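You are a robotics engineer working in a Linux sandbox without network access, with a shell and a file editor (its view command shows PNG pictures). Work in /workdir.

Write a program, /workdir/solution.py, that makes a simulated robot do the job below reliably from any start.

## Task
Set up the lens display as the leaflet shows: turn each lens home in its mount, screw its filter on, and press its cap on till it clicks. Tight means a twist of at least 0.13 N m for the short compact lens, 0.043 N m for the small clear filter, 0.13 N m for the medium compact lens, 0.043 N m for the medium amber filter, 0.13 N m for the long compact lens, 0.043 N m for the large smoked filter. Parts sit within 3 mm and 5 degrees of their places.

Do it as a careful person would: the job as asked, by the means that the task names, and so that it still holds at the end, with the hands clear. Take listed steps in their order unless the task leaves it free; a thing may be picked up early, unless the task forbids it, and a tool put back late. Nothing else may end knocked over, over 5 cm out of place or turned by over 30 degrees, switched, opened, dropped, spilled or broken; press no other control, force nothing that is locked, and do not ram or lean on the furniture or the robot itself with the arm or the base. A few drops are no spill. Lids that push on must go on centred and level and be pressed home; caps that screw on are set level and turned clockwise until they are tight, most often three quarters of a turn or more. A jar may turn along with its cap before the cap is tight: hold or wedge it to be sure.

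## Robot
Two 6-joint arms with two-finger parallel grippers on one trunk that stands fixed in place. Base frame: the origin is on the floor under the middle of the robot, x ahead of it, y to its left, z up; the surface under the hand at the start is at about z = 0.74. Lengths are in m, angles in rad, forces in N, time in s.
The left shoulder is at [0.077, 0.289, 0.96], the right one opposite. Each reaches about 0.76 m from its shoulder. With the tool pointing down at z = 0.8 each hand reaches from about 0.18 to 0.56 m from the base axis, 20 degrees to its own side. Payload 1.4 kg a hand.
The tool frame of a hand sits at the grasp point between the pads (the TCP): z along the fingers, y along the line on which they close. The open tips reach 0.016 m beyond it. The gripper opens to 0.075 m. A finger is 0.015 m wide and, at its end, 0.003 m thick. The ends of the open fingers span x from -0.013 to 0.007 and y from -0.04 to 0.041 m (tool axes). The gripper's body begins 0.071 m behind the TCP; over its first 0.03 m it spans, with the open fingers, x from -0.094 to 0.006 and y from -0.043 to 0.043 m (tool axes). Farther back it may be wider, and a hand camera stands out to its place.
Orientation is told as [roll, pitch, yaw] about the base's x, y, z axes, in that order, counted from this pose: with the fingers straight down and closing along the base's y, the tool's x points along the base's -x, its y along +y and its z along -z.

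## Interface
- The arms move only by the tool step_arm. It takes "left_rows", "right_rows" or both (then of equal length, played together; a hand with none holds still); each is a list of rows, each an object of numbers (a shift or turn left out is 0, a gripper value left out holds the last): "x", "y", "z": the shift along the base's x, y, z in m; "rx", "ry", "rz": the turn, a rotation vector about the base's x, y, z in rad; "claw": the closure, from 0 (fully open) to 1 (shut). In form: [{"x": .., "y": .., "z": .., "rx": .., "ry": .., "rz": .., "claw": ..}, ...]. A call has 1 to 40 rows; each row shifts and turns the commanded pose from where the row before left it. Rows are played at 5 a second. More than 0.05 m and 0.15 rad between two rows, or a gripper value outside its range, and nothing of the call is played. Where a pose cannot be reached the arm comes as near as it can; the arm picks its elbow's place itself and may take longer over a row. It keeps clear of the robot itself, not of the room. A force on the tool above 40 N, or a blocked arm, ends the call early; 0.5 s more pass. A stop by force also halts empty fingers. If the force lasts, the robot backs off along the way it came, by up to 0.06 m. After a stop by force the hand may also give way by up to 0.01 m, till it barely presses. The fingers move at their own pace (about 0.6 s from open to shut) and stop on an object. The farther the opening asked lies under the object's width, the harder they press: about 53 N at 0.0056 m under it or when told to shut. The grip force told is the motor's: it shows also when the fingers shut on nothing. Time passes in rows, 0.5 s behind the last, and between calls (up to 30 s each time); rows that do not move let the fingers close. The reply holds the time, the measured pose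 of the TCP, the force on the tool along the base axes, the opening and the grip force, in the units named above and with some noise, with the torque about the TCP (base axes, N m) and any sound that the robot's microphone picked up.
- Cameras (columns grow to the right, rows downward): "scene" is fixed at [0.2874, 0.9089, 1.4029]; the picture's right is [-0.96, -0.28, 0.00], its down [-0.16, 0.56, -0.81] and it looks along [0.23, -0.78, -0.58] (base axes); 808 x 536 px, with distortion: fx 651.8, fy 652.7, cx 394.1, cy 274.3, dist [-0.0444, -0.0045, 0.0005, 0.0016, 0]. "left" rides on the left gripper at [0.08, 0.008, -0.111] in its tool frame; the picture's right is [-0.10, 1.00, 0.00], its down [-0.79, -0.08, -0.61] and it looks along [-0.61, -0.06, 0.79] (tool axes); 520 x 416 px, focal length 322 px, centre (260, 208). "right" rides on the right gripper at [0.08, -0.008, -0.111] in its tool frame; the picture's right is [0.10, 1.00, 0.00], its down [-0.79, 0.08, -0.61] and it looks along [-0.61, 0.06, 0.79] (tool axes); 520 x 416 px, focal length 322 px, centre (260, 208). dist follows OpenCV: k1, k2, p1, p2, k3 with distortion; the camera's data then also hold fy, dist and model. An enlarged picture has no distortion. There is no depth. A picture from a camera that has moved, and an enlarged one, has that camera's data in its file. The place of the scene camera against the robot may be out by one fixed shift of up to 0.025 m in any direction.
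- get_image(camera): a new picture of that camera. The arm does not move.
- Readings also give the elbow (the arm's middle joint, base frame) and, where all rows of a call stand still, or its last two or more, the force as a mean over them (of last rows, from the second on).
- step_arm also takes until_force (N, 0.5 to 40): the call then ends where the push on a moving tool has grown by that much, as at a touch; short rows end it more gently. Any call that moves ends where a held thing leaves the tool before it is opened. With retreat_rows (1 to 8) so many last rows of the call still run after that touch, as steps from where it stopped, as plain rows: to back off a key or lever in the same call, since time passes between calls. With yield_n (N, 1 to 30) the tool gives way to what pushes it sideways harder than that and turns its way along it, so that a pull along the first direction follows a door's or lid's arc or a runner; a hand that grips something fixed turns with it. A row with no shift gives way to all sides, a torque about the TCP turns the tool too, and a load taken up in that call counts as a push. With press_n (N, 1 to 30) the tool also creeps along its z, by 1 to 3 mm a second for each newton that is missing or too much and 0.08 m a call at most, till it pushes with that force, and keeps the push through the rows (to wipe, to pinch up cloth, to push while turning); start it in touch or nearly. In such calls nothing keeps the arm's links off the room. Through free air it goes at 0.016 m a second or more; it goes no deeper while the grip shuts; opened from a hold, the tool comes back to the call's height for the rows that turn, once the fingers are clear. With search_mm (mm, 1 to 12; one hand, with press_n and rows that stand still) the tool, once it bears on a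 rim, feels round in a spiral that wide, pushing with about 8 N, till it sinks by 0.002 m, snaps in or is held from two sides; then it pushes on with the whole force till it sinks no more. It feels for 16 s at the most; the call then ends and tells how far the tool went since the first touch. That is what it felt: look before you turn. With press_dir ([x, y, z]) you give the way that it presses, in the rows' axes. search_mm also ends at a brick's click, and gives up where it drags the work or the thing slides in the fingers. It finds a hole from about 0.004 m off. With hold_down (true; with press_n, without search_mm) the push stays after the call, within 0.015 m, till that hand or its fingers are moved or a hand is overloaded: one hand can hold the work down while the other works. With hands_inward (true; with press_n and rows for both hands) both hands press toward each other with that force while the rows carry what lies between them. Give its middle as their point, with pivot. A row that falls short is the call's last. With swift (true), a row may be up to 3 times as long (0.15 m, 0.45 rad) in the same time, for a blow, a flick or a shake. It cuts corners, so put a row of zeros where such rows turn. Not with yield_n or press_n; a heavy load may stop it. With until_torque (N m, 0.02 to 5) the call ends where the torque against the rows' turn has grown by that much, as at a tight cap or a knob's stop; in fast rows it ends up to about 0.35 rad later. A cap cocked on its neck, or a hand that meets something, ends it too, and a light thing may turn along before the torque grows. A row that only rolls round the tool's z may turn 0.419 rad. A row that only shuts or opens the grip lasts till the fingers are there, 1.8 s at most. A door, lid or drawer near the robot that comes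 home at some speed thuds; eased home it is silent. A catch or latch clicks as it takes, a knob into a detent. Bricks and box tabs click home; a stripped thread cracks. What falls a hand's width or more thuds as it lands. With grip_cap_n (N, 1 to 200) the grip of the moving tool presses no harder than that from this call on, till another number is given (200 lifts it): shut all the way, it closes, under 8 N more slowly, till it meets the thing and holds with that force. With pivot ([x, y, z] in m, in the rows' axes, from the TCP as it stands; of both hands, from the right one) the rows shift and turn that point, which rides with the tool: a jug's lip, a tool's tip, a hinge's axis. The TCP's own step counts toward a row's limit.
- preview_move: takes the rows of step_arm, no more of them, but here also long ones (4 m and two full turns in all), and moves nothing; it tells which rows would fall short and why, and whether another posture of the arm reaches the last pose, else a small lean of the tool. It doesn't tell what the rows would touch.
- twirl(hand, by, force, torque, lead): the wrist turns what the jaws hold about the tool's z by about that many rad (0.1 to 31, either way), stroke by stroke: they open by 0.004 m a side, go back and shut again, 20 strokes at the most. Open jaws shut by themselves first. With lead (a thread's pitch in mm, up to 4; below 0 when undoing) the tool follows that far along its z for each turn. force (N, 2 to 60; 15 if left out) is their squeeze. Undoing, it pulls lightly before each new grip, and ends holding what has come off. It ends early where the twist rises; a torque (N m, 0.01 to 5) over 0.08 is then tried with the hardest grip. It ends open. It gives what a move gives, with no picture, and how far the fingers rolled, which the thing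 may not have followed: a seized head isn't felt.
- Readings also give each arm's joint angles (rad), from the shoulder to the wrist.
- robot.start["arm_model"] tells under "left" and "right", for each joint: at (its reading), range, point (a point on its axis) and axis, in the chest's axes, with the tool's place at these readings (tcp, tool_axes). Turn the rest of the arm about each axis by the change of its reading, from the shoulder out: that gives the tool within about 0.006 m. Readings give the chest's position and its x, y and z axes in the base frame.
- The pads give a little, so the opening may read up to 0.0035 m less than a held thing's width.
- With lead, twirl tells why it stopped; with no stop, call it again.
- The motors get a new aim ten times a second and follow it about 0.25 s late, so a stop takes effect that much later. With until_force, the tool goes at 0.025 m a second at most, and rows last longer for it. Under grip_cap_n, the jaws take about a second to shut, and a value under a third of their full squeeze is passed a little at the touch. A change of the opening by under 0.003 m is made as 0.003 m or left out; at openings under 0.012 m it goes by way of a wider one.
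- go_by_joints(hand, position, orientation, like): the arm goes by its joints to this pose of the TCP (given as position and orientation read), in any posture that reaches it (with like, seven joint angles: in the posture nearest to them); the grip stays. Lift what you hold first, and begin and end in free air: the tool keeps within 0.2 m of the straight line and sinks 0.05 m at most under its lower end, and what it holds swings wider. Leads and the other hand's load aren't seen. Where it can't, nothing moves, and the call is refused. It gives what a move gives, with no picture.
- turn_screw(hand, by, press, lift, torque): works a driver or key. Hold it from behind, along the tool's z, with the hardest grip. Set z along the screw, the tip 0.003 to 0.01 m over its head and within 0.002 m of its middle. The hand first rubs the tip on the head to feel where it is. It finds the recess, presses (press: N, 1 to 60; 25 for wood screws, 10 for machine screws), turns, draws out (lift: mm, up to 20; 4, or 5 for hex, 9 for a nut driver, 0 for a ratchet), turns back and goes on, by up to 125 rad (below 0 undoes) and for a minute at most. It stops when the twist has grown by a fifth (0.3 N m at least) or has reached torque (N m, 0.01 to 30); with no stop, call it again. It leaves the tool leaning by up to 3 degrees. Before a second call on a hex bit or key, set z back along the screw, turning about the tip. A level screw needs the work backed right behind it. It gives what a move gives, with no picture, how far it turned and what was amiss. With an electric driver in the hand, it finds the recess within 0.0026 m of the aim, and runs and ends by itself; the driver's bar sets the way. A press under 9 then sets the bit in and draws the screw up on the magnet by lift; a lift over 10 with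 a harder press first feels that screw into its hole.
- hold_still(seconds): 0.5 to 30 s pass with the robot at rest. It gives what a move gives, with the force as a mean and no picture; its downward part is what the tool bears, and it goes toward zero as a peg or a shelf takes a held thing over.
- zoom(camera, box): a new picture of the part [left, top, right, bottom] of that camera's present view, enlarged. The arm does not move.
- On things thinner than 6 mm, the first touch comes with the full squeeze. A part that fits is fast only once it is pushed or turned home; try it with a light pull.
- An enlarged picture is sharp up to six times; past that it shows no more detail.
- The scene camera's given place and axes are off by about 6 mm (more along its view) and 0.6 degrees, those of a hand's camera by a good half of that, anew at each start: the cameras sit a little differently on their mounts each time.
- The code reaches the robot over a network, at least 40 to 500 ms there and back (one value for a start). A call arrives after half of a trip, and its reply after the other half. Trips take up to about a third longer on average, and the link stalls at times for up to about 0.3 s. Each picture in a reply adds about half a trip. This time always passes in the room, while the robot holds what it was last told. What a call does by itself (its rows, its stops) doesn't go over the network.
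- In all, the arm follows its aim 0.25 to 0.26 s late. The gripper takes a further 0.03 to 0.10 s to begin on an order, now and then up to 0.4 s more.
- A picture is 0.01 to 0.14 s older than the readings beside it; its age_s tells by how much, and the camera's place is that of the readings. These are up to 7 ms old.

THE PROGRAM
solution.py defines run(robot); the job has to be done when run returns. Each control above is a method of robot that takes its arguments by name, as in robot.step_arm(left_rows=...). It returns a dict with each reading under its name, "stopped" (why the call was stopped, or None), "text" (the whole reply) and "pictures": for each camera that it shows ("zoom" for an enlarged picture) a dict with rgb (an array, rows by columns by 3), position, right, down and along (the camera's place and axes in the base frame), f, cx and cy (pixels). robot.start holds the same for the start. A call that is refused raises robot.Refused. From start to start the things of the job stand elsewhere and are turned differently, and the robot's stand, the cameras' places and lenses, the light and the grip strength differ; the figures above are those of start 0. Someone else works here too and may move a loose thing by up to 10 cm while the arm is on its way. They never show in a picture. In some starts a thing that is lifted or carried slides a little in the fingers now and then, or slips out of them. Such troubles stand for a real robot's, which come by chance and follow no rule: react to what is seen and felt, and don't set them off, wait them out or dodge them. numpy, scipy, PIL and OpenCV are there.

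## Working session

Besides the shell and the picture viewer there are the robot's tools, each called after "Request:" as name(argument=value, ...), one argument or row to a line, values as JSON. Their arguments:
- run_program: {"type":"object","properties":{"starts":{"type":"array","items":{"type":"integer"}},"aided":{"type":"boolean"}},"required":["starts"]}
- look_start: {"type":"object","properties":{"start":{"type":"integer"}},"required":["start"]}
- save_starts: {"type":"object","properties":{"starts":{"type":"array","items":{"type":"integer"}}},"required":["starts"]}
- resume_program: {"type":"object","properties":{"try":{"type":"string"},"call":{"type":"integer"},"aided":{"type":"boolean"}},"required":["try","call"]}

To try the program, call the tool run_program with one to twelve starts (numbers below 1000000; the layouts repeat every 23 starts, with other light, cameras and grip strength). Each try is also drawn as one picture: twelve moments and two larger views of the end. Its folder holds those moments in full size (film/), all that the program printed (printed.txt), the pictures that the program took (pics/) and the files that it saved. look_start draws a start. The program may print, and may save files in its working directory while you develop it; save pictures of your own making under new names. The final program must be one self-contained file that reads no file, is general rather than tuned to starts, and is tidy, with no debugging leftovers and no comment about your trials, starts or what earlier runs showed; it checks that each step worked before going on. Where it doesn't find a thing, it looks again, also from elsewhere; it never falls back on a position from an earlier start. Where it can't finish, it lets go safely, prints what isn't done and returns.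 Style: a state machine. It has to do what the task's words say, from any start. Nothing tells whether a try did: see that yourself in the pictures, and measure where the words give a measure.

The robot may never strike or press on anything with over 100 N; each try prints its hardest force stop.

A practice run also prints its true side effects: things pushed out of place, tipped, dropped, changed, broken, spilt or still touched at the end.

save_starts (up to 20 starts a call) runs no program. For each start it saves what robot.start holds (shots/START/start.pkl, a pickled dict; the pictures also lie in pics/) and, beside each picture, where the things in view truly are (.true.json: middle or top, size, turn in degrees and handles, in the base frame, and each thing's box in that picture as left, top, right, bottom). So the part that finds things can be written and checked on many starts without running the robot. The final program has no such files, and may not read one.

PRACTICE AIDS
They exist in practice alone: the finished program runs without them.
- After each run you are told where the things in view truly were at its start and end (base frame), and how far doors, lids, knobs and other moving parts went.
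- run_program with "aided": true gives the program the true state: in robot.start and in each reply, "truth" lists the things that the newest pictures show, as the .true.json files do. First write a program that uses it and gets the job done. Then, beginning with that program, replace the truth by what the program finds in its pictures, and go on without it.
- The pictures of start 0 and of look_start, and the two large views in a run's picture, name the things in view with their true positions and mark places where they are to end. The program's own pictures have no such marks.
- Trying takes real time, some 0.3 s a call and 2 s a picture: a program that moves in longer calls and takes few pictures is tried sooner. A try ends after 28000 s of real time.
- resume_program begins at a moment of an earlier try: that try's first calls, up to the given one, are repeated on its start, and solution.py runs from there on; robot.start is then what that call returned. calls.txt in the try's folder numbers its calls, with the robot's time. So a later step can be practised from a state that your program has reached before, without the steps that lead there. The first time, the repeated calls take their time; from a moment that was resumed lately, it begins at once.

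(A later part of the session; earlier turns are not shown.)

```bash
cd /workdir/src; cat p7*.py
```

```text
# ---------------------------------------------------------------------------------------------------------------
# The job, as a state machine
# ---------------------------------------------------------------------------------------------------------------

LOOKOUTS = {"left": ((0.3, 0.05), (-0.5, 0.05), (-0.65, 0.5), (-0.1, 0.5), (0.45, 0.5)),
            "right": ((-0.2, 0.0), (0.3, 0.0), (0.0, 0.35), (0.6, 0.35))}
RAIL_VIEWS = ((0.28, -0.2, 0.9), (0.3, 0.4, 0.0), (0.33, 0.1, 0.4), (0.28, -0.2, -0.9))
FINGER_BOX = [110, 110, 410, 350]
FINE = (0.003, 0.002, 0.001, 0.0007)
SETBACKS = 8
TURNING_GRIP, CARRYING_GRIP = 20, 32


def lookout(hand, heading, lean):
    return Pose(SHOULDER[hand] + turn(UP, heading) @ [0.24, 0, 0.02], tool_axes(heading, lean))


def merit(fit):
    return fit.share() ** 2 * math.sqrt(fit.count())


class Job:
    """Each state is a method that does one step, checks it, and gives the next state."""

    def __init__(self, robot):
        self.robot = robot
        self.arms = [Arm(robot, hand) for hand in SIDE]
        self.rail, self.parts = make_things()
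        self.waiting = list(self.parts)
        self.arm = self.part = self.move = None
        self.pictures, self.spots, self.setbacks, self.moves = [], np.zeros((0, 3)), 0, 0

    def run(self):
        state = self.survey
        while state:
            try:
                state = state()
            except (Trouble, self.robot.Refused) as trouble:
                print(f"{self.part.name if self.part else 'looking round'}: {trouble}")
                self.setbacks += 1
                state = self.recover if self.setbacks < SETBACKS + 3 else None
        undone = [part.name for part in self.parts if not part.done]
        print("Not done: " + ", ".join(undone) if undone else "The lens display is set up.")

    # What is known

    def placed(self):
        """The parts whose places are known, brought up to date."""
        for part in self.parts:
            if part.seated and isinstance(part, Disc):
                part.pose = part.seat()
        if self.arm and self.arm.held and not self.arm.held.seated:
            self.arm.held.pose = self.arm.pose @ self.arm.hold
        return [part for part in self.parts if part.pose is not None]

    def things(self):
        return [thing for thing in (self.rail, *self.placed()) if thing.pose is not None and thing is not self.arm.held]

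    def free(self):
        """The spots of bare table that nothing has come to since."""
        return self.spots[np.all([thing.distance(self.spots + UP * 0.01) > 0.055 for thing in self.things()], 0)]

    # Moving and looking

    def use(self, arm):
        """Makes this arm the working one, with the other out of its way."""
        if arm is not self.arm:
            self.arm, = (other for other in self.arms if other is not arm)
            self.park()
            self.arm = arm

    def park(self):
        self.go(lookout(self.arm.hand, -0.85 * SIDE[self.arm.hand], 0), OPEN)

    def go(self, tool, gap=None):
        self.arm.travel(tool, [Table, Leaflet, *self.things()], gap)

    def view_from_afar(self, point, distance, lean=0.1, sideways=0.0):
        """Goes where the camera shows the point; tells whether the arm can."""
        tool = vantage(self.arm, point, self.things(), distance, lean, sideways)
        if tool is not None:
            self.go(tool, None if self.arm.held else OPEN)
        return tool is not None

    def scene_view(self):
        self.park()
        height, width = self.robot.start["pictures"]["scene"]["rgb"].shape[:2]
        picture = self.robot.zoom(camera="scene", box=[0, 0, width, height])["pictures"]["zoom"]
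        return View(picture, camera_of(picture), white_of(picture["rgb"]))

    def views_all_round(self):
        for arm in sorted(self.arms, key=lambda arm: arm is not self.arm):
            self.use(arm)
            for heading, lean in LOOKOUTS[arm.hand]:
                self.go(lookout(arm.hand, heading, lean), OPEN)
                yield arm.look()
        yield self.scene_view()

    def search(self, views, wanted):
        """Gives the wanted parts the poses at which the views show them best, and the others of them none."""
        for part in wanted:
            part.pose = None
        for kind in (Lens, Disc):
            sought, others, found = [part for part in wanted if isinstance(part, kind)], self.placed(), []
            for view in views if sought else ():
                if kind is Lens:
                    fits = [(lens, match_lens(view, lens, pixel, others))
                            for lens in sought for pixel in band_pixels(view, lens, self.rail, others)]
                    found += [(lens, fit) for lens, fit in fits if lens.matches(fit)]
                else:
                    loose = [part for part in self.parts if isinstance(part, Disc) and part not in others]
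                    found += [(disc, fit) for disc, fit in find_discs(view, loose, others) if disc in sought
                              and min(length(fit.pose.p - self.rail.mount(c).p) for c in self.rail.colours) > 0.025]
            for part, fit in sorted(found, key=lambda item: -merit(item[1])):
                if part.pose is None and all(other.distance(fit.pose.p) > 0.005 for other in self.placed()):
                    part.pose = fit.pose

    def match(self, view, shape, guess, reach, spread):
        """The pose at which the view shows the shape within about `reach` of the guess, or None."""
        others = [part for part in self.placed()
                  if part is not shape and not (isinstance(shape, Lens) and part in shape.riders())]
        ray = unit(guess.p - view.camera.p)
        starts = [slide(view, shape, guess.shifted(ray * depth), reach, others)[1]
                  for depth in ((0, -0.008, 0.008) if reach > 0.01 else (0,))]
        fit = max((fit_pose([view], shape, start, FINE, spread, others, None if reach > 0.01 else guess)
                   for start in starts), key=Fit.count)
        return fit.pose if shape.matches(fit) else None

    def sight(self, part, reach):
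        """Looks at a loose part from close by and corrects its pose; tells whether it is there."""
        view = self.arm.look(part.pose @ part.hull(), reach + 0.006)
        guess = squared(part.pose)
        tilt = 0.02 if isinstance(part, Disc) and guess.axis[2] == 1 else 0.15
        pose = self.match(view, part, guess, reach, np.array([0.01, 0.01, 0.01, tilt, tilt, 0.15]))
        if pose is None or isinstance(part, Disc) and looks_like(view, part, pose) is False:
            return False
        part.pose = pose
        return True

    def sight_seat(self, reach):
        """Corrects the place of the display from a close look at the part's seat, and the part's pose in the hand."""
        arm, part = self.arm, self.part
        lens = next(lens for lens in self.parts[:3] if part is lens or part in (lens.rider, lens.rider.rider))
        shape = lens if lens.seated else self.rail
        points = (lens.pose if lens.seated else lens.seat()) @ (lens.hull() * [1.2, 1.2, 1])
        if not lens.seated:
            points = points[points[:, 2] < TABLE + 0.03]
        if arm.held:
            points = np.concatenate([points, arm.pose @ arm.hold @ part.hull(), arm.pose @ arm.hold @ (SPOKES * part.radius)])
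        view = arm.look(points, reach + 0.004)
        if arm.held:
            self.sight_held(view)
        give = 0.008 if reach > 0.01 else 0.002
        pose = self.match(view, shape, shape.pose, reach, np.array([give, give, give, 0.01, 0.01, 0.02]))
        if pose is None:
            return False
        near = shape.pose.inverse() @ (lens.pose.p if lens.seated else self.rail.mount(lens.colour).p)
        shift = pose @ near - shape.pose @ near
        for thing in (self.rail, *(other for other in self.parts if other.seated)):
            thing.pose = thing.pose.shifted(shift)
        return True

    def sight_held(self, view):
        """Corrects the pose of the part in the hand, which may have slid along the pads."""
        arm, part = self.arm, self.arm.held
        axes = np.kron(np.eye(2), arm.pose.R)
        spread = axes @ np.diag(np.square([0.002, 0.0005, 0.002, 0.01, 0.04, 0.01])) @ axes.T
        pose = self.match(view, part, arm.pose @ arm.hold, 0.004, spread)
        if pose is not None:
            arm.hold = arm.pose.inverse() @ pose
        return pose is not None

    def gripped(self):
        """How much wider than the part the thing between the fingers is."""
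        return self.arm.gap - 2 * self.part.radius

    def check_hold(self):
        if not -0.0045 < self.gripped() < 0.003:
            raise Trouble("it is not in the fingers")

    def release(self):
        arm = self.arm
        arm.press(wrench(), rows=1)
        arm.set_gap(opening(self.part))
        arm.held = None
        arm.line(arm.pose.shifted(arm.pose.axis * -BACK_OFF + UP * 0.01))

    def tool_at(self, place):
        """The easiest tool pose that puts the held part in this place."""
        tools = place @ Pose(R=turn(UP, HEADINGS)) @ self.arm.hold.inverse()
        cost = handling(self.arm, self.part, tools, apart_from(self.things(), self.part))
        if not np.isfinite(cost.min()):
            raise Trouble("the way it sits in the hand, it can't be put there")
        return tools[cost.argmin()]

    # States: getting to know the table

    def survey(self):
        for arm in self.arms:
            arm.sync()
        self.pictures = []
        for arm in self.arms:
            self.use(arm)
            pictures, fingers = [], []
            for heading, lean in LOOKOUTS[arm.hand]:
                self.go(lookout(arm.hand, heading, lean), OPEN)
                pictures.append(arm.picture())
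                if lean < 0.1:
                    fingers.append(arm.picture(FINGER_BOX))
            arm.white = np.median([white_of(picture["rgb"]) for picture in pictures], 0)
            calibrate_camera(arm, fingers)
            self.pictures += [(arm, picture) for picture in pictures]
        return self.calibrate

    def calibrate(self):
        rail = self.rail
        found = [find_rail(arm.view_of(picture, OPEN), rail) for arm, picture in self.pictures]
        found = [item for item in found if item] or [find_rail(self.scene_view(), rail)]
        if found[0] is None:
            raise Trouble("the rail is not to be seen")
        fit, rail.colours = max(found, key=lambda item: item[0].count())
        rail.pose = Pose([*fit.pose.p[:2], TABLE], turn(UP, math.atan2(fit.pose.R[1, 0], fit.pose.R[0, 0])))
        for arm in reversed(self.arms):
            self.use(arm)
            for wish in RAIL_VIEWS:
                if self.view_from_afar(rail.pose.p, *wish):
                    self.pictures.append((arm, arm.picture()))
        calibrate_joints(self.arms, rail, list(rail_sights(rail, self.pictures)))
        views = [arm.view_of(picture, OPEN) for arm, picture in self.pictures]
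        self.spots = free_spots(views)
        self.search(views, self.parts)
        return self.next_part

    # States: fetching a part

    def next_part(self):
        while self.waiting:
            self.part, self.setbacks, self.moves = self.waiting.pop(0), 0, 0
            if isinstance(self.part, Lens):
                return self.find
            if self.part.base.done:
                return self.find if self.part.pose is None else self.plan
        self.part = None
        return self.finish

    def look_over(self, place):
        """Looks for the part round this place, from two sides; tells whether it is there."""
        self.use(min(self.arms, key=lambda arm: length(place - SHOULDER[arm.hand])))
        for wish in ((0.22, 0.1, 0.0), (0.3, 0.2, 0.6)):
            if self.view_from_afar(place, *wish):
                self.search([self.arm.look(place + spokes(8) * 0.13)], [self.part])
                if self.part.pose is not None:
                    return True
        return False

    def find(self):
        part = self.part
        if part.pose is not None and self.look_over(part.middle):
            return self.plan
        for view in self.views_all_round():
            self.search([view], [part])
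            if part.pose is not None and self.look_over(part.middle):
                return self.plan
        self.setbacks += 2
        raise Trouble("it is not to be seen")

    def plan(self):
        part = self.part
        self.moves += 1
        if self.moves > 30:
            raise Trouble("it gets no nearer to its seat")
        self.move = plan_move(self.arms, part, self.free(), self.things())
        far = min(length((part.middle - shoulder)[:2]) for shoulder in SHOULDER.values()) > 0.6
        if isinstance(part, Lens) and abs(part.pose.axis[2]) < 0.3 and far and not (self.move and self.move.cost < 9):
            return self.roll
        if self.move is None:
            part.pose, place = None, part.middle
            self.look_over(place)
            raise Trouble("no arm can take it where it is")
        return self.pick

    def roll(self):
        """Rolls a lens that lies too far out to be gripped a little nearer, under the fingertips."""
        lens = self.part
        self.use(min(self.arms, key=lambda arm: length(lens.middle - SHOULDER[arm.hand])))
        arm = self.arm
        tool, _ = plan_roll(arm, lens, self.things())
        self.go(tool.shifted(tool.axis * -0.02 + UP * 0.03), 0.05)
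        if not self.sight(lens, 0.025):
            return self.find
        tool, way = plan_roll(arm, lens, self.things())
        arm.set_gap(0.004)
        arm.line(tool.shifted(UP * 0.012))
        arm.settle(tool.shifted(UP * 0.008), 0.002, 0.005)
        arm.lower(tool, 2.5)
        arm.line(arm.pose.shifted(way), pace=0.003, load=arm.load)
        arm.line(arm.pose.shifted(UP * 0.04), pace=0.008)
        lens.pose = lens.pose.shifted(way / 2)
        return self.plan

    def pick(self):
        self.use(self.move.arm)
        arm, part, planned = self.arm, self.part, squared(self.part.pose)
        tool = planned @ self.move.grip
        self.go(tool.shifted(tool.axis * -BACK_OFF), opening(part))
        if not self.sight(part, 0.025):
            return self.find

        def grasp():
            return Pose(part.pose.p, rot(swing(planned.axis, squared(part.pose).axis)) @ planned.R) @ self.move.grip

        change, tool = tool.gap_to(grasp()), grasp()
        if length(change[:3]) > 0.02 or length(change[3:]) > 10 * DEG or arm.room(arm.joints(tool)) < 0.03:
            return self.plan
        arm.line(tool.shifted(tool.axis * -0.035))
        arm.settle(tool.shifted(tool.axis * -0.035), 0.003, 0.005)
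        arm.line(tool.shifted(UP * 0.003), pace=0.008)
        if not self.sight(part, 0.006):
            raise Trouble("it is not between the fingers")
        exact = isinstance(part, Disc)
        if arm.settle(grasp(), *((0.0008, 0.0008) if exact else (0.002, 0.002))) > (0.0025 if exact else 0.006):
            raise Trouble("the fingers do not get to their place")
        arm.set_gap(0, CARRYING_GRIP)
        self.check_hold()
        arm.held, arm.hold = part, between_pads(arm.pose.inverse() @ grasp() @ self.move.grip.inverse(), part)
        arm.line(arm.pose.shifted(UP * HOVER), pace=0.008)
        self.check_hold()
        return self.insert if self.move.place is None else self.set_down

    def set_down(self):
        arm, part, place = self.arm, self.part, self.move.place
        self.go(self.tool_at(place).shifted(UP * 0.035))
        self.sight_held(arm.look(arm.pose @ arm.hold @ np.concatenate([part.hull(), SPOKES * part.radius]), 0.012))
        arm.line(arm.placing(place).shifted(UP * 0.012))
        arm.lower(arm.placing(place).shifted(UP * 0.003), 2)
        self.check_hold()
        part.pose = pointing((arm.pose @ arm.hold).p, place.axis)
        self.release()
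        return self.plan if self.setbacks < SETBACKS else self.next_part

    # States: fitting a part

    def insert(self):
        arm, part = self.arm, self.part
        self.go(self.tool_at(part.seat()).shifted(UP * 0.038))
        if not self.sight_seat(0.02):
            raise Trouble("its seat is not to be seen")
        for _ in range(3):
            foot = arm.hold @ (UP * -part.height)
            tool = arm.placing(part.seat()).shifted(UP * (part.entry + 0.009))
            arm.line(tool, pace=0.008)
            arm.settle(tool, 0.002, 0.003, foot)
            self.sight_seat(0.004)
            tool = arm.placing(part.seat())
            arm.line(tool.shifted(UP * (part.entry + 0.003)), pace=0.003)
            arm.settle(tool.shifted(UP * (part.entry + 0.002)), 0.0005, 0.001, foot)
            arm.lower(tool, 4)
            self.check_hold()
            miss = (arm.pose @ arm.hold).p - part.seat().p
            if abs(miss[2]) < 0.0035 and length(miss[:2]) < 0.003:
                part.pose, part.seated = part.seat(), True
                if isinstance(part, Cap):
                    return self.press_on
                self.release()
                return self.tighten
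            arm.line(arm.pose.shifted(UP * 0.012), pace=0.004)
        raise Trouble("it does not go into its seat")

    def regrip(self, grip):
        """Closes the fingers on the seated part; gives by how much they had to be raised to get it alone."""
        arm, part, raised = self.arm, self.part, 0
        for _ in range(4):
            arm.settle((Pose(part.pose.p) @ grip).shifted(UP * raised), 0.0012, 0.0009)
            arm.set_gap(0, TURNING_GRIP)
            if -0.003 < self.gripped() < 0.0008:
                return raised
            raised += 0.0015 * np.sign(self.gripped())
            arm.set_gap(opening(part))
        raise Trouble("the fingers do not get a hold of it on its seat")

    def tighten(self):
        part = self.part
        arm, grips = plan_stroke(self.arms, part, self.things())
        self.use(arm)
        tool = Pose(part.pose.p) @ grips[0]
        self.go(tool.shifted(tool.axis * -BACK_OFF), opening(part))
        if not self.sight_seat(0.02):
            raise Trouble("it is not to be seen on its seat")
        arm.line((Pose(part.pose.p) @ grips[0]).shifted(UP * 0.004), pace=0.008)
        self.sight_seat(0.004)
        turned, push = 0, wrench(UP * -3.5)
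        while turned < part.most_turn:
            grips = grips.shifted(UP * self.regrip(grips[0]))
            start = arm.pose
            arm.press(push)
            stopped = arm.follow(Pose(part.pose.p) @ grips[1:], push, until_torque=part.twist)
            angle = (0.5 - rotvec(arm.pose.R @ start.R.T)[2]) % (2 * math.pi) - 0.5
            if stopped and angle < 10 * DEG:
                part.done = True
                self.release()
                return self.next_part
            turned += max(angle, 0.3)
            arm.press(wrench(), rows=1)
            arm.set_gap(opening(part))
            back = grips[min(int(angle / (5 * DEG)), len(grips.p) - 1)::-1]
            arm.follow((Pose(part.pose.p) @ back[(len(back.p) - 1) % 2::2]).shifted(UP * 0.001))
        raise Trouble("it does not come tight")

    def press_on(self):
        arm, part = self.arm, self.part
        arm.set_gap(0, 200)
        place = arm.pose
        for force in (8, 13, 18, 23, 28, 33):
            arm.press(wrench(UP * -force), at=place)
            if "click" in arm.reply["text"].lower():
                part.done = True
                break
        arm.press(wrench(), rows=3)
        self.release()
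        if not part.done:
            raise Trouble("it does not click")
        return self.next_part

    # States: getting out of trouble, and the end

    def recover(self):
        arm, part = self.arm, self.part
        if part is None:
            return self.survey if self.waiting and self.setbacks < 3 else None
        if arm.held and not part.seated and -0.0045 < self.gripped() < 0.003:
            arm.line(arm.pose.shifted(UP * 0.03))
            places = resting(part, self.free(), [UP])
            tools = Pose(places.p[:, None]) @ Pose(R=turn(UP, HEADINGS)) @ arm.hold.inverse()
            cost = handling(arm, part, tools, self.things()).min(-1) + 3 * length(places.p - arm.pose.p)
            self.move.place = places[cost.argmin()]
            return self.set_down
        self.placed()
        self.release()
        if self.setbacks >= SETBACKS:
            return self.next_part
        return self.tighten if part.seated and not isinstance(part, Cap) else self.find

    def finish(self):
        self.park()
        return None


def between_pads(hold, part):
    """The pose of a part in the tool's frame once the pads have centred and squared it."""
    pivot = hold @ (UP * -(hold.p @ hold.axis))
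    hold = hold.turned(swing(hold.axis, unit(hold.axis * [1, 0, 1])), about=pivot)
    return Pose(hold.p * [1, 0, 1], hold.R)


def rail_sights(rail, pictures):
    """What `calibrate_joints` needs, from those of the pictures that show all three mounts."""
    for arm, picture in pictures:
        view = arm.view_of(picture, OPEN)
        found = find_rail(view, rail)
        if found and found[1] == rail.colours:
            fit = fit_pose([view], rail, found[0].pose, FINE[1:], (0.05, 0.05, 0.05, 0.2, 0.2, 0.2))
            if min(fit.count(colour) for colour in rail.colours) > 20:
                q = inverse(arm.hand, camera_of(picture) @ arm.given_mount.inverse())
                covariance = 4 * np.linalg.inv(fit.information + np.eye(6)) + np.diag(np.repeat([0.001, 0.003], 3) ** 2)
                yield arm, q, arm.pose_at(q).inverse() @ fit.pose, covariance


def run(robot):
    Job(robot).run()
```

```bash
cd /workdir/src; cat p2*.py; cat p4*.py
```

```text
# ---------------------------------------------------------------------------------------------------------------
# Pictures and edge models
# ---------------------------------------------------------------------------------------------------------------

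SPOKES = spokes(72)


def camera_of(picture):
    u, _, v = np.linalg.svd(np.stack([picture["right"], picture["down"], picture["along"]], 1))
    return Pose(picture["position"], u @ v)


def white_of(rgb):
    """The colour of the bare table top, which fills the brighter part of a picture."""
    pixels = rgb[::4, ::4].reshape(-1, 3).astype(float)
    total = pixels.sum(1)
    low, high = np.percentile(total, [65, 92])
    return np.median(pixels[(total >= low) & (total <= high)], 0)


class View:
    """A picture with its camera. `screens` are convex point sets that hide what lies behind them."""

    def __init__(self, picture, camera, white, screens=()):
        self.rgb, self.camera, self.white, self.screens = picture["rgb"], camera, white, screens
        self.f, self.centre = float(picture["f"]), np.array([picture["cx"], picture["cy"]], float)
        self.size = np.array(self.rgb.shape[1::-1])

    @cached_property
    def maps(self):
        r, g, b = cv2.split(cv2.GaussianBlur(self.rgb.astype(np.float32), (0, 0), 0.7) / np.float32(self.white))
        return {"light": (r + g + b) / 3,
                "yellow": np.minimum(r, g) - b - 0.5 * np.abs(r - g),
                "green": 1.5 * (g - np.maximum(r, b)),
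                "blue": b - 0.5 * (r + g),
                "amber": 2 * np.minimum(r - g, g - b)}

    @cached_property
    def blind(self):
        mask = np.zeros(self.rgb.shape[:2], np.float32)
        for points in self.screens:
            cv2.fillConvexPoly(mask, cv2.convexHull(np.int32(self.project(points))), 1)
        return mask

    def tint(self, colour):
        """How strongly each pixel has the colour, from 0 to 1."""
        return np.clip((self.maps[colour] / (self.maps["light"] + 0.08) - 0.2) / 0.3, 0, 1) * (1 - self.blind)

    def project(self, points):
        d = (points - self.camera.p) @ self.camera.R
        return self.centre + self.f * d[..., :2] / np.maximum(d[..., 2:], 1e-3)

    def scale(self, point):
        """Pixels to the metre at this point."""
        return self.f / length(point - self.camera.p)

    def at_height(self, uv, z):
        d = np.append((uv - self.centre) / self.f, 1) @ self.camera.R.T
        return self.camera.p + d * (z - self.camera.p[2]) / min(d[2], -1e-3)

    @staticmethod
    def sample(image, uv):
        flat = np.float32(uv - 0.5).reshape(-1, 2)
        rows = np.concatenate([flat, np.zeros((1024 - len(flat) % 1024, 2), np.float32)]).reshape(-1, 1024, 2)
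        values = cv2.remap(image, rows, None, cv2.INTER_LINEAR, borderMode=cv2.BORDER_REPLICATE)
        return values.ravel()[:len(flat)].reshape(uv.shape[:-1])

    def shows(self, uv):
        return ((uv > 2) & (uv < self.size - 2)).all(-1) & (self.sample(self.blind, uv) < 0.5)


def meets(eye, points, pose, cylinders, beyond=False):
    """Which sight lines from the eye to the points, or beyond, pass through (radius, low, high) cylinders."""
    o, d = pose.inverse() @ eye, (points - eye) @ pose.R
    level = np.maximum(d[:, 0] ** 2 + d[:, 1] ** 2, 1e-12)
    nearest = -(d[:, :2] @ o[:2]) / level
    miss = o[:2] @ o[:2] - nearest ** 2 * level
    climb = np.where(np.abs(d[:, 2]) < 1e-9, 1e-9, d[:, 2])
    hit = np.zeros(len(points), bool)
    for radius, low, high in cylinders:
        half = np.sqrt(np.maximum(radius ** 2 - miss, 0) / level)
        first, second = (low - o[2]) / climb, (high - o[2]) / climb
        enter = np.maximum(nearest - half, np.minimum(first, second))
        leave = np.minimum(nearest + half, np.maximum(first, second))
        hit |= (enter < leave) & (leave > 0) & (beyond | (enter < 0.995))
    return hit


class Edges:
    """Edge points of a model with their tangents; `rise` points to the side where the named map is higher."""

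    def __init__(self, points, tangents, rise, channel, silhouette=False):
        self.points, self.tangents, self.rise = np.broadcast_arrays(points, tangents, rise)
        self.channel, self.silhouette = channel, silhouette

    def where(self, keep):
        return Edges(self.points[keep], self.tangents[keep], self.rise[keep], self.channel, self.silhouette)

    def seen_in(self, view, pose, others):
        """The points that neither the hand nor other things cover, with their pixels and the normals there."""
        points = pose @ self.points
        uv = view.project(points)
        keep = view.shows(uv)
        for other in others:
            wider = [(r + 0.0008, low - 0.0008, high + 0.0008) for r, low, high in other.cylinders]
            keep &= ~meets(view.camera.p, points, other.pose, wider, beyond=self.silhouette)
        along = unit(view.project(points + 1e-4 * self.tangents @ pose.R.T) - uv)
        normal = along[:, ::-1] * [-1, 1]
        normal *= np.where(((view.project(points + 1e-4 * self.rise @ pose.R.T) - uv) * normal).sum(1) < 0, -1, 1)[:, None]
        return self.points[keep], uv[keep], normal[keep]


def circle(radius, z, rise, channel, centre=np.zeros(3)):
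    return Edges(centre + SPOKES * radius + UP * z, np.cross(UP, SPOKES), rise, channel)


def facing(eye, radius, z, centre=np.zeros(3)):
    """For each spoke, the cosine between it and the way to the eye."""
    return (unit(eye - centre - SPOKES * radius - UP * z) * SPOKES).sum(1)


def silhouette(cylinders, eye):
    """The outline of a dark stack of cylinders."""
    points, tangents, outward = [], [], []
    for radius, low, high in cylinders:
        for z, up in ((low, -1.0), (high, 1.0)):
            keep = (facing(eye, radius, z) > 0) != (up * (eye[2] - z) > 0)
            points.append(SPOKES[keep] * radius + UP * z)
            tangents.append(np.cross(UP, SPOKES[keep]))
            outward.append(SPOKES[keep] + UP * up)
        if length(eye[:2]) > radius * 1.05:
            heights = np.arange(low + 0.001, high, 0.002)[:, None]
            for sign in (-1, 1):
                out = turn(UP, sign * math.acos(radius / length(eye[:2]))) @ unit(eye * [1, 1, 0])
                points.append(out * radius + heights * UP)
                tangents.append(0 * heights + UP)
                outward.append(0 * heights + out)
    points, tangents, outward = map(np.concatenate, (points, tangents, outward))
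    side = unit(np.cross(tangents, points - eye))
    side *= np.sign((side * outward).sum(1))[:, None]
    free = ~meets(eye, points + side * 0.0002, Pose(), cylinders, beyond=True)
    return Edges(points, tangents, side, "light", silhouette=True).where(free)


def seek_edges(view, channel, uv, normal, span, scale):
    """Looks for a rising edge within `span` pixels of each point; gives where it is and how clear it is."""
    step = max(0.5, span / 20)
    t = np.arange(-math.ceil(span / step) - 3, math.ceil(span / step) + 4) * step
    beside = np.array([[-1], [0], [1]]) * np.clip(scale * 0.0004, 0.7, 2.0) * (normal[:, ::-1] * [1, -1])[:, None]
    lines = uv[:, None] + t[:, None] * normal[:, None]
    value = view.sample(view.maps[channel], lines[:, :, None] + beside[:, None]).mean(2)
    slope = value[:, 4:] - value[:, :-4]
    contrast = slope / (view.sample(view.maps["light"], lines)[:, 2:-2] + 0.06)
    peak = (slope[:, 1:-1] >= slope[:, :-2]) & (slope[:, 1:-1] > slope[:, 2:]) & (contrast[:, 1:-1] > 0.07)
    strength = np.minimum(contrast, 0.5) * np.sqrt(np.clip(slope, 0, 0.25))
    score = peak * strength[:, 1:-1] * np.exp(-(t[3:-3] / span) ** 2)
    i, k = np.arange(len(uv)), score.argmax(1) + 1
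    before, top, after = slope[i, k - 1], slope[i, k], slope[i, k + 1]
    offset = t[k + 2] + step * np.clip(0.5 * (before - after) / np.minimum(before - 2 * top + after, -1e-6), -1, 1)
    return uv + offset[:, None] * normal, (score.max(1) > 0) * np.clip(contrast[i, k] / 0.25, 0, 1)


class Fit:
    """A fitted pose; per map, how many edge points were looked for and how many were found in their places."""

    def __init__(self, pose, sought=None, found=None, information=None):
        self.pose, self.sought, self.found, self.information = pose, sought or {}, found or {}, information

    def count(self, channel=None):
        return self.found.get(channel, 0) if channel else sum(self.found.values())

    def share(self, channel=None):
        return self.count(channel) / max(self.sought.get(channel, 0) if channel else sum(self.sought.values()), 1)


def fit_pose(views, shape, pose, reaches, spread, others=(), prior=None):
    """Moves the shape till its edges lie on those of the views; `spread` is how far it may stray from the prior."""
    prior = pose if prior is None else prior
    stiffness = np.diag(1 / np.square(spread)) if np.ndim(spread) == 1 else np.linalg.inv(spread)
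    fit = Fit(pose)
    for reach in reaches:
        hits = []
        for view in views:
            scale = view.scale(pose.p)
            for edges in shape.edges(pose.inverse() @ view.camera.p):
                points, uv, normal = edges.seen_in(view, pose, others)
                if len(points):
                    uv, weight = seek_edges(view, edges.channel, uv, normal, max(reach * scale, 1.5), scale)
                    hits.append((view, edges.channel, points, uv, normal, weight, scale))
        for _ in range(4):
            fit, pull = Fit(pose, information=np.zeros((6, 6))), np.zeros(6)
            turns = np.eye(3) - shape.is_round * np.outer(pose.axis, pose.axis)
            for view, channel, points, uv, normal, weight, scale in hits:
                points = pose @ points
                d = (points - view.camera.p) @ view.camera.R
                error = ((uv - view.project(points)) * normal).sum(1)
                push = np.column_stack([normal, -(normal * d[:, :2]).sum(1) / d[:, 2]]) * view.f / d[:, 2:]
                push = push @ view.camera.R.T
                J = np.column_stack([push, np.cross(points - pose.p, push) @ turns])
                w = weight / (1 + (error / max(0.3 * reach * scale, 0.5)) ** 2) ** 2 / (0.64 + (0.0003 * scale) ** 2)
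                fit.information += (J * w[:, None]).T @ J
                pull += J.T @ (w * error)
                good = (weight > 0) & (np.abs(error) < max(0.0004 * scale, 0.8))
                fit.sought[channel] = fit.sought.get(channel, 0) + len(good)
                fit.found[channel] = fit.found.get(channel, 0) + int(good.sum())
            fit.pose = pose = pose.moved(np.linalg.solve(fit.information + stiffness, pull + stiffness @ pose.gap_to(prior)))
    return fit


def slide(view, shape, pose, reach, others=()):
    """Shifts the shape across the picture by up to `reach` metres; gives the best match and its pose."""
    scale = view.scale(pose.p)
    step = max(1.0, scale * max(0.0008, reach / 16))
    offsets = np.arange(-round(reach * scale / step), round(reach * scale / step) + 1) * step
    shifts = np.stack(grid(offsets, offsets), 1)
    score, count = np.zeros(len(shifts)), 0
    for edges in shape.edges(pose.inverse() @ view.camera.p):
        _, uv, normal = edges.where(slice(None, None, 2)).seen_in(view, pose, others)
        high, low = (shifts[:, None] + uv + sign * step * normal for sign in (1, -1))
        rise = view.sample(view.maps[edges.channel], high) - view.sample(view.maps[edges.channel], low)
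        level = view.sample(view.maps["light"], high) + 0.08
        score += (np.clip(rise / level, -0.15, 0.4) * (view.sample(view.blind, high) < 0.5)).sum(1)
        count += len(uv)
    best = score.argmax()
    depth = (pose.p - view.camera.p) @ view.camera.axis
    return score[best] / max(count, 20), pose.shifted(view.camera.R[:, :2] @ shifts[best] * depth / view.f)


# ---------------------------------------------------------------------------------------------------------------
# Finding things whose place is not known
# ---------------------------------------------------------------------------------------------------------------

WORK_AREA = ((0.2, 0.88), (-0.7, 0.8))
COLOURS = ("yellow", "green", "blue")
LEVEL = (0.01, 0.01, 0.006, 0.02, 0.02, 0.1)
LOOSE = (0.015, 0.015, 0.008, 0.2, 0.2, 0.2)


def in_work_area(point):
    return all(low < value < high for value, (low, high) in zip(point, WORK_AREA))


def plan_view(view, z, step):
    """A level grid of points over the work area at this height, with their pixels and whether these show."""
    xs, ys = (np.arange(low, high, step) for low, high in WORK_AREA)
    points = np.stack(grid(xs, ys, [z]), 1).reshape(len(xs), len(ys), 3)
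    uv = view.project(points)
    return points, uv, view.shows(uv)


def peaks(score, floor, apart, count):
    """Indices of the highest local maxima of a map."""
    score = np.float32(score)
    where = np.argwhere((score >= cv2.dilate(score, np.ones((apart, apart), np.uint8))) & (score > floor))
    return sorted(map(tuple, where), key=lambda index: -score[index])[:count]


def find_rail(view, rail):
    """Looks for coloured rings at the mounts' spacing. Gives a fit and the order of the colours, or None."""
    step = 0.002
    points, uv, shown = plan_view(view, TABLE + rail.DECK + 0.002, step)
    radius = np.hypot(*np.mgrid[-21:22, -21:22]) * step
    on, off = (radius > 0.023) & (radius < 0.031), (radius < 0.016) | ((radius > 0.036) & (radius < 0.042))
    rings = {}
    for colour in COLOURS:
        score = cv2.filter2D(view.sample(view.tint(colour), uv) * shown, -1, on / on.sum() - 2 * off / off.sum())
        rings[colour] = [points[index] for index in peaks(score, 0.12, 21, 3)]
    best = None
    for first, second in itertools.combinations(COLOURS, 2):
        third, = set(COLOURS) - {first, second}
        for a, b in itertools.product(rings[first], rings[second]):
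            spaces = round(length(b - a) / rail.SPACING)
            if spaces not in (1, 2) or abs(length(b - a) - spaces * rail.SPACING) > 0.012:
                continue
            choices = ([((first, third, second), (a + b) / 2)] if spaces == 2 else
                       [((first, second, third), b), ((third, first, second), a)])
            for colours, middle in choices:
                trial = Rail()
                trial.colours = colours
                pose = Pose([*middle[:2], TABLE], turn(UP, math.atan2(*(b - a)[1::-1])))
                fit = fit_pose([view], trial, pose, (0.004, 0.003, 0.002, 0.001), LEVEL)
                counts = sorted(fit.count(colour) for colour in colours)
                if trial.matches(fit) and counts[0] > 8 and counts[1] > 20 and (best is None or fit.count() > best[0].count()):
                    best = fit, colours
    return best


def lens_attitudes():
    """Upright, leaning, lying and upside down."""
    return [UP, *(UP * 0.94 + spokes(6) * 0.34), *spokes(24), -UP]


def match_lens(view, lens, pixel, others):
    """The best fit of the lens with the visible arc of its coloured band about this pixel."""
    guesses, ray = [], unit(view.at_height(pixel, TABLE) - view.camera.p)
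    for axis in lens_attitudes():
        across = unit(axis * (ray @ axis) - ray)
        arc = across * 0.78 * lens.radius + axis * np.mean(lens.BAND)
        pose = pointing(view.at_height(pixel, lens.resting_height(axis) + arc[2]) - arc, axis)
        guesses.append(slide(view, lens, pose, 0.7 * lens.radius, others))
    fits = []
    for _, pose in sorted(guesses, key=lambda guess: -guess[0])[:4]:
        pose = Pose(view.at_height(view.project(pose.p), lens.resting_height(pose.axis)), pose.R)
        fits.append(fit_pose([view], lens, pose, (0.005, 0.003, 0.002, 0.001), LOOSE, others))
    return max(fits, key=lambda fit: fit.count() * fit.share() + fit.count(lens.colour))


def band_pixels(view, lens, rail, others):
    """The middles of the patches that have the colour of the lens's band, apart from the mounts."""
    mask = np.uint8(view.tint(lens.colour) > 0.4)
    _, _, stats, middles = cv2.connectedComponentsWithStats(mask)
    pixels = []
    for index in 1 + np.argsort(-stats[1:, cv2.CC_STAT_AREA])[:12]:
        pixel = middles[index] + 0.5
        place = view.at_height(pixel, TABLE + rail.DECK)
        area = stats[index, cv2.CC_STAT_AREA] / view.scale(place) ** 2
        on_mount = rail.pose is not None and length(place - rail.mount(lens.colour).p) < 0.034
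        covered = any(meets(view.camera.p, place[None], other.pose, other.cylinders, True)[0] for other in others)
        if in_work_area(view.at_height(pixel, TABLE + 0.04)) and 2e-5 < area < 2e-3 and not on_mount and not covered:
            pixels.append(pixel)
    return pixels[:4]


def face_of(view, disc, pose):
    """What the middle of a disc looks like: its brightness, its amber tint and how much lettering it has."""
    points = np.stack(grid(*[np.arange(-0.016, 0.0161, 0.0005)] * 2, [-0.001]), 1)
    uv = view.project(pose @ points[length(points) < 0.62 * disc.radius])
    uv = uv[view.shows(uv)]
    if len(uv) < 800:
        return None
    light = view.maps["light"]
    size = 2 * int(0.002 * view.scale(pose.p)) + 3
    marks = cv2.morphologyEx(light, cv2.MORPH_TOPHAT, np.ones((size, size), np.uint8))
    level = np.median(view.sample(light, uv))
    return level, view.sample(view.tint("amber"), uv).mean(), np.percentile(view.sample(marks, uv), 90) / (level + 0.05)


def looks_like(view, disc, pose):
    """Whether the face at this pose is that of this kind of disc; None if too little of it shows."""
    face = face_of(view, disc, pose)
    if face is None:
        return None
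    level, amber, lettering = face
    if isinstance(disc, Cap):
        return bool(amber < 0.3 < lettering)
    return bool({"amber": amber > 0.3, "clear": max(amber, lettering) < 0.3 and level > 0.24,
                 "smoked": max(amber, lettering) < 0.3 and level < 0.4}[disc.glass])


def dark_rings(view, radius, z, others):
    """Places where a dark ring of this radius may lie with its top at this height."""
    points, uv, shown = plan_view(view, z, 0.002)
    light = view.maps["light"]
    dark = np.float32((view.sample(light, uv) < 0.6) & shown)
    rim = np.abs(np.hypot(*np.mgrid[-15:16, -15:16]) * 0.002 - radius + 0.002) < 0.001
    likely = cv2.filter2D(dark, -1, rim / rim.sum()) > 0.6
    centres, out = points[likely][:, None], spokes(32)
    lower = UP * 0.0065 * (((view.camera.p - centres) * out).sum(2, keepdims=True) > 0)
    inner, outer = (view.project(centres + out * (radius + by) - lower) for by in (-0.0015, 0.0018))
    low, high = view.sample(light, inner), view.sample(light, outer)
    score = np.zeros(likely.shape)
    score[likely] = (np.clip((high - low) / (high + 0.05), -0.1, 0.3) * view.shows(outer)).mean(1)
    places = [points[index] for index in peaks(score, 0.09, 11, 14)]
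    return [place for place in places
            if not any(meets(view.camera.p, place[None], other.pose, other.cylinders, True)[0] for other in others)]


def find_discs(view, discs, others):
    """Fits for those of the discs that lie face up in the view; of two on one place, the better one."""
    found = []
    for disc in discs:
        for place in dark_rings(view, disc.radius, TABLE + 0.019, others):
            if looks_like(view, disc, Pose(place)):
                pose = slide(view, disc, Pose(place), 0.004, others)[1]
                fit = fit_pose([view], disc, pose, (0.002, 0.0015, 0.001), LEVEL, others)
                if disc.matches(fit) and looks_like(view, disc, fit.pose):
                    found.append((disc, fit))
    return [(disc, fit) for disc, fit in found
            if not any(length(rival.pose.p - fit.pose.p) < 0.03 and rival.share() > fit.share() for _, rival in found)]


def free_spots(views):
    """Places well inside the stretches of table that the views show bare."""
    step, bare, marked = 0.004, False, False
    for view in views:
        points, uv, shown = plan_view(view, TABLE, step)
        shown &= (view.sample(cv2.dilate(view.blind, np.ones((11, 11))), uv) < 0.5) & (view.scale(points) > 550)
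        light = view.maps["light"]
        contrast = cv2.morphologyEx(light, cv2.MORPH_GRADIENT, np.ones((5, 5))) / (light + 0.1)
        bare |= shown & (view.sample(light, uv) > 0.6)
        marked |= shown & (view.sample(contrast, uv) > 0.25)
    room = cv2.distanceTransform(np.pad(np.uint8(bare & ~marked), 1), cv2.DIST_L2, 5)[1:-1, 1:-1] * step
    points, room = points[::10, ::10].reshape(-1, 3), room[::10, ::10].ravel()
    return points[(room > 0.055) & (points[:, 0] < 0.6)]
```

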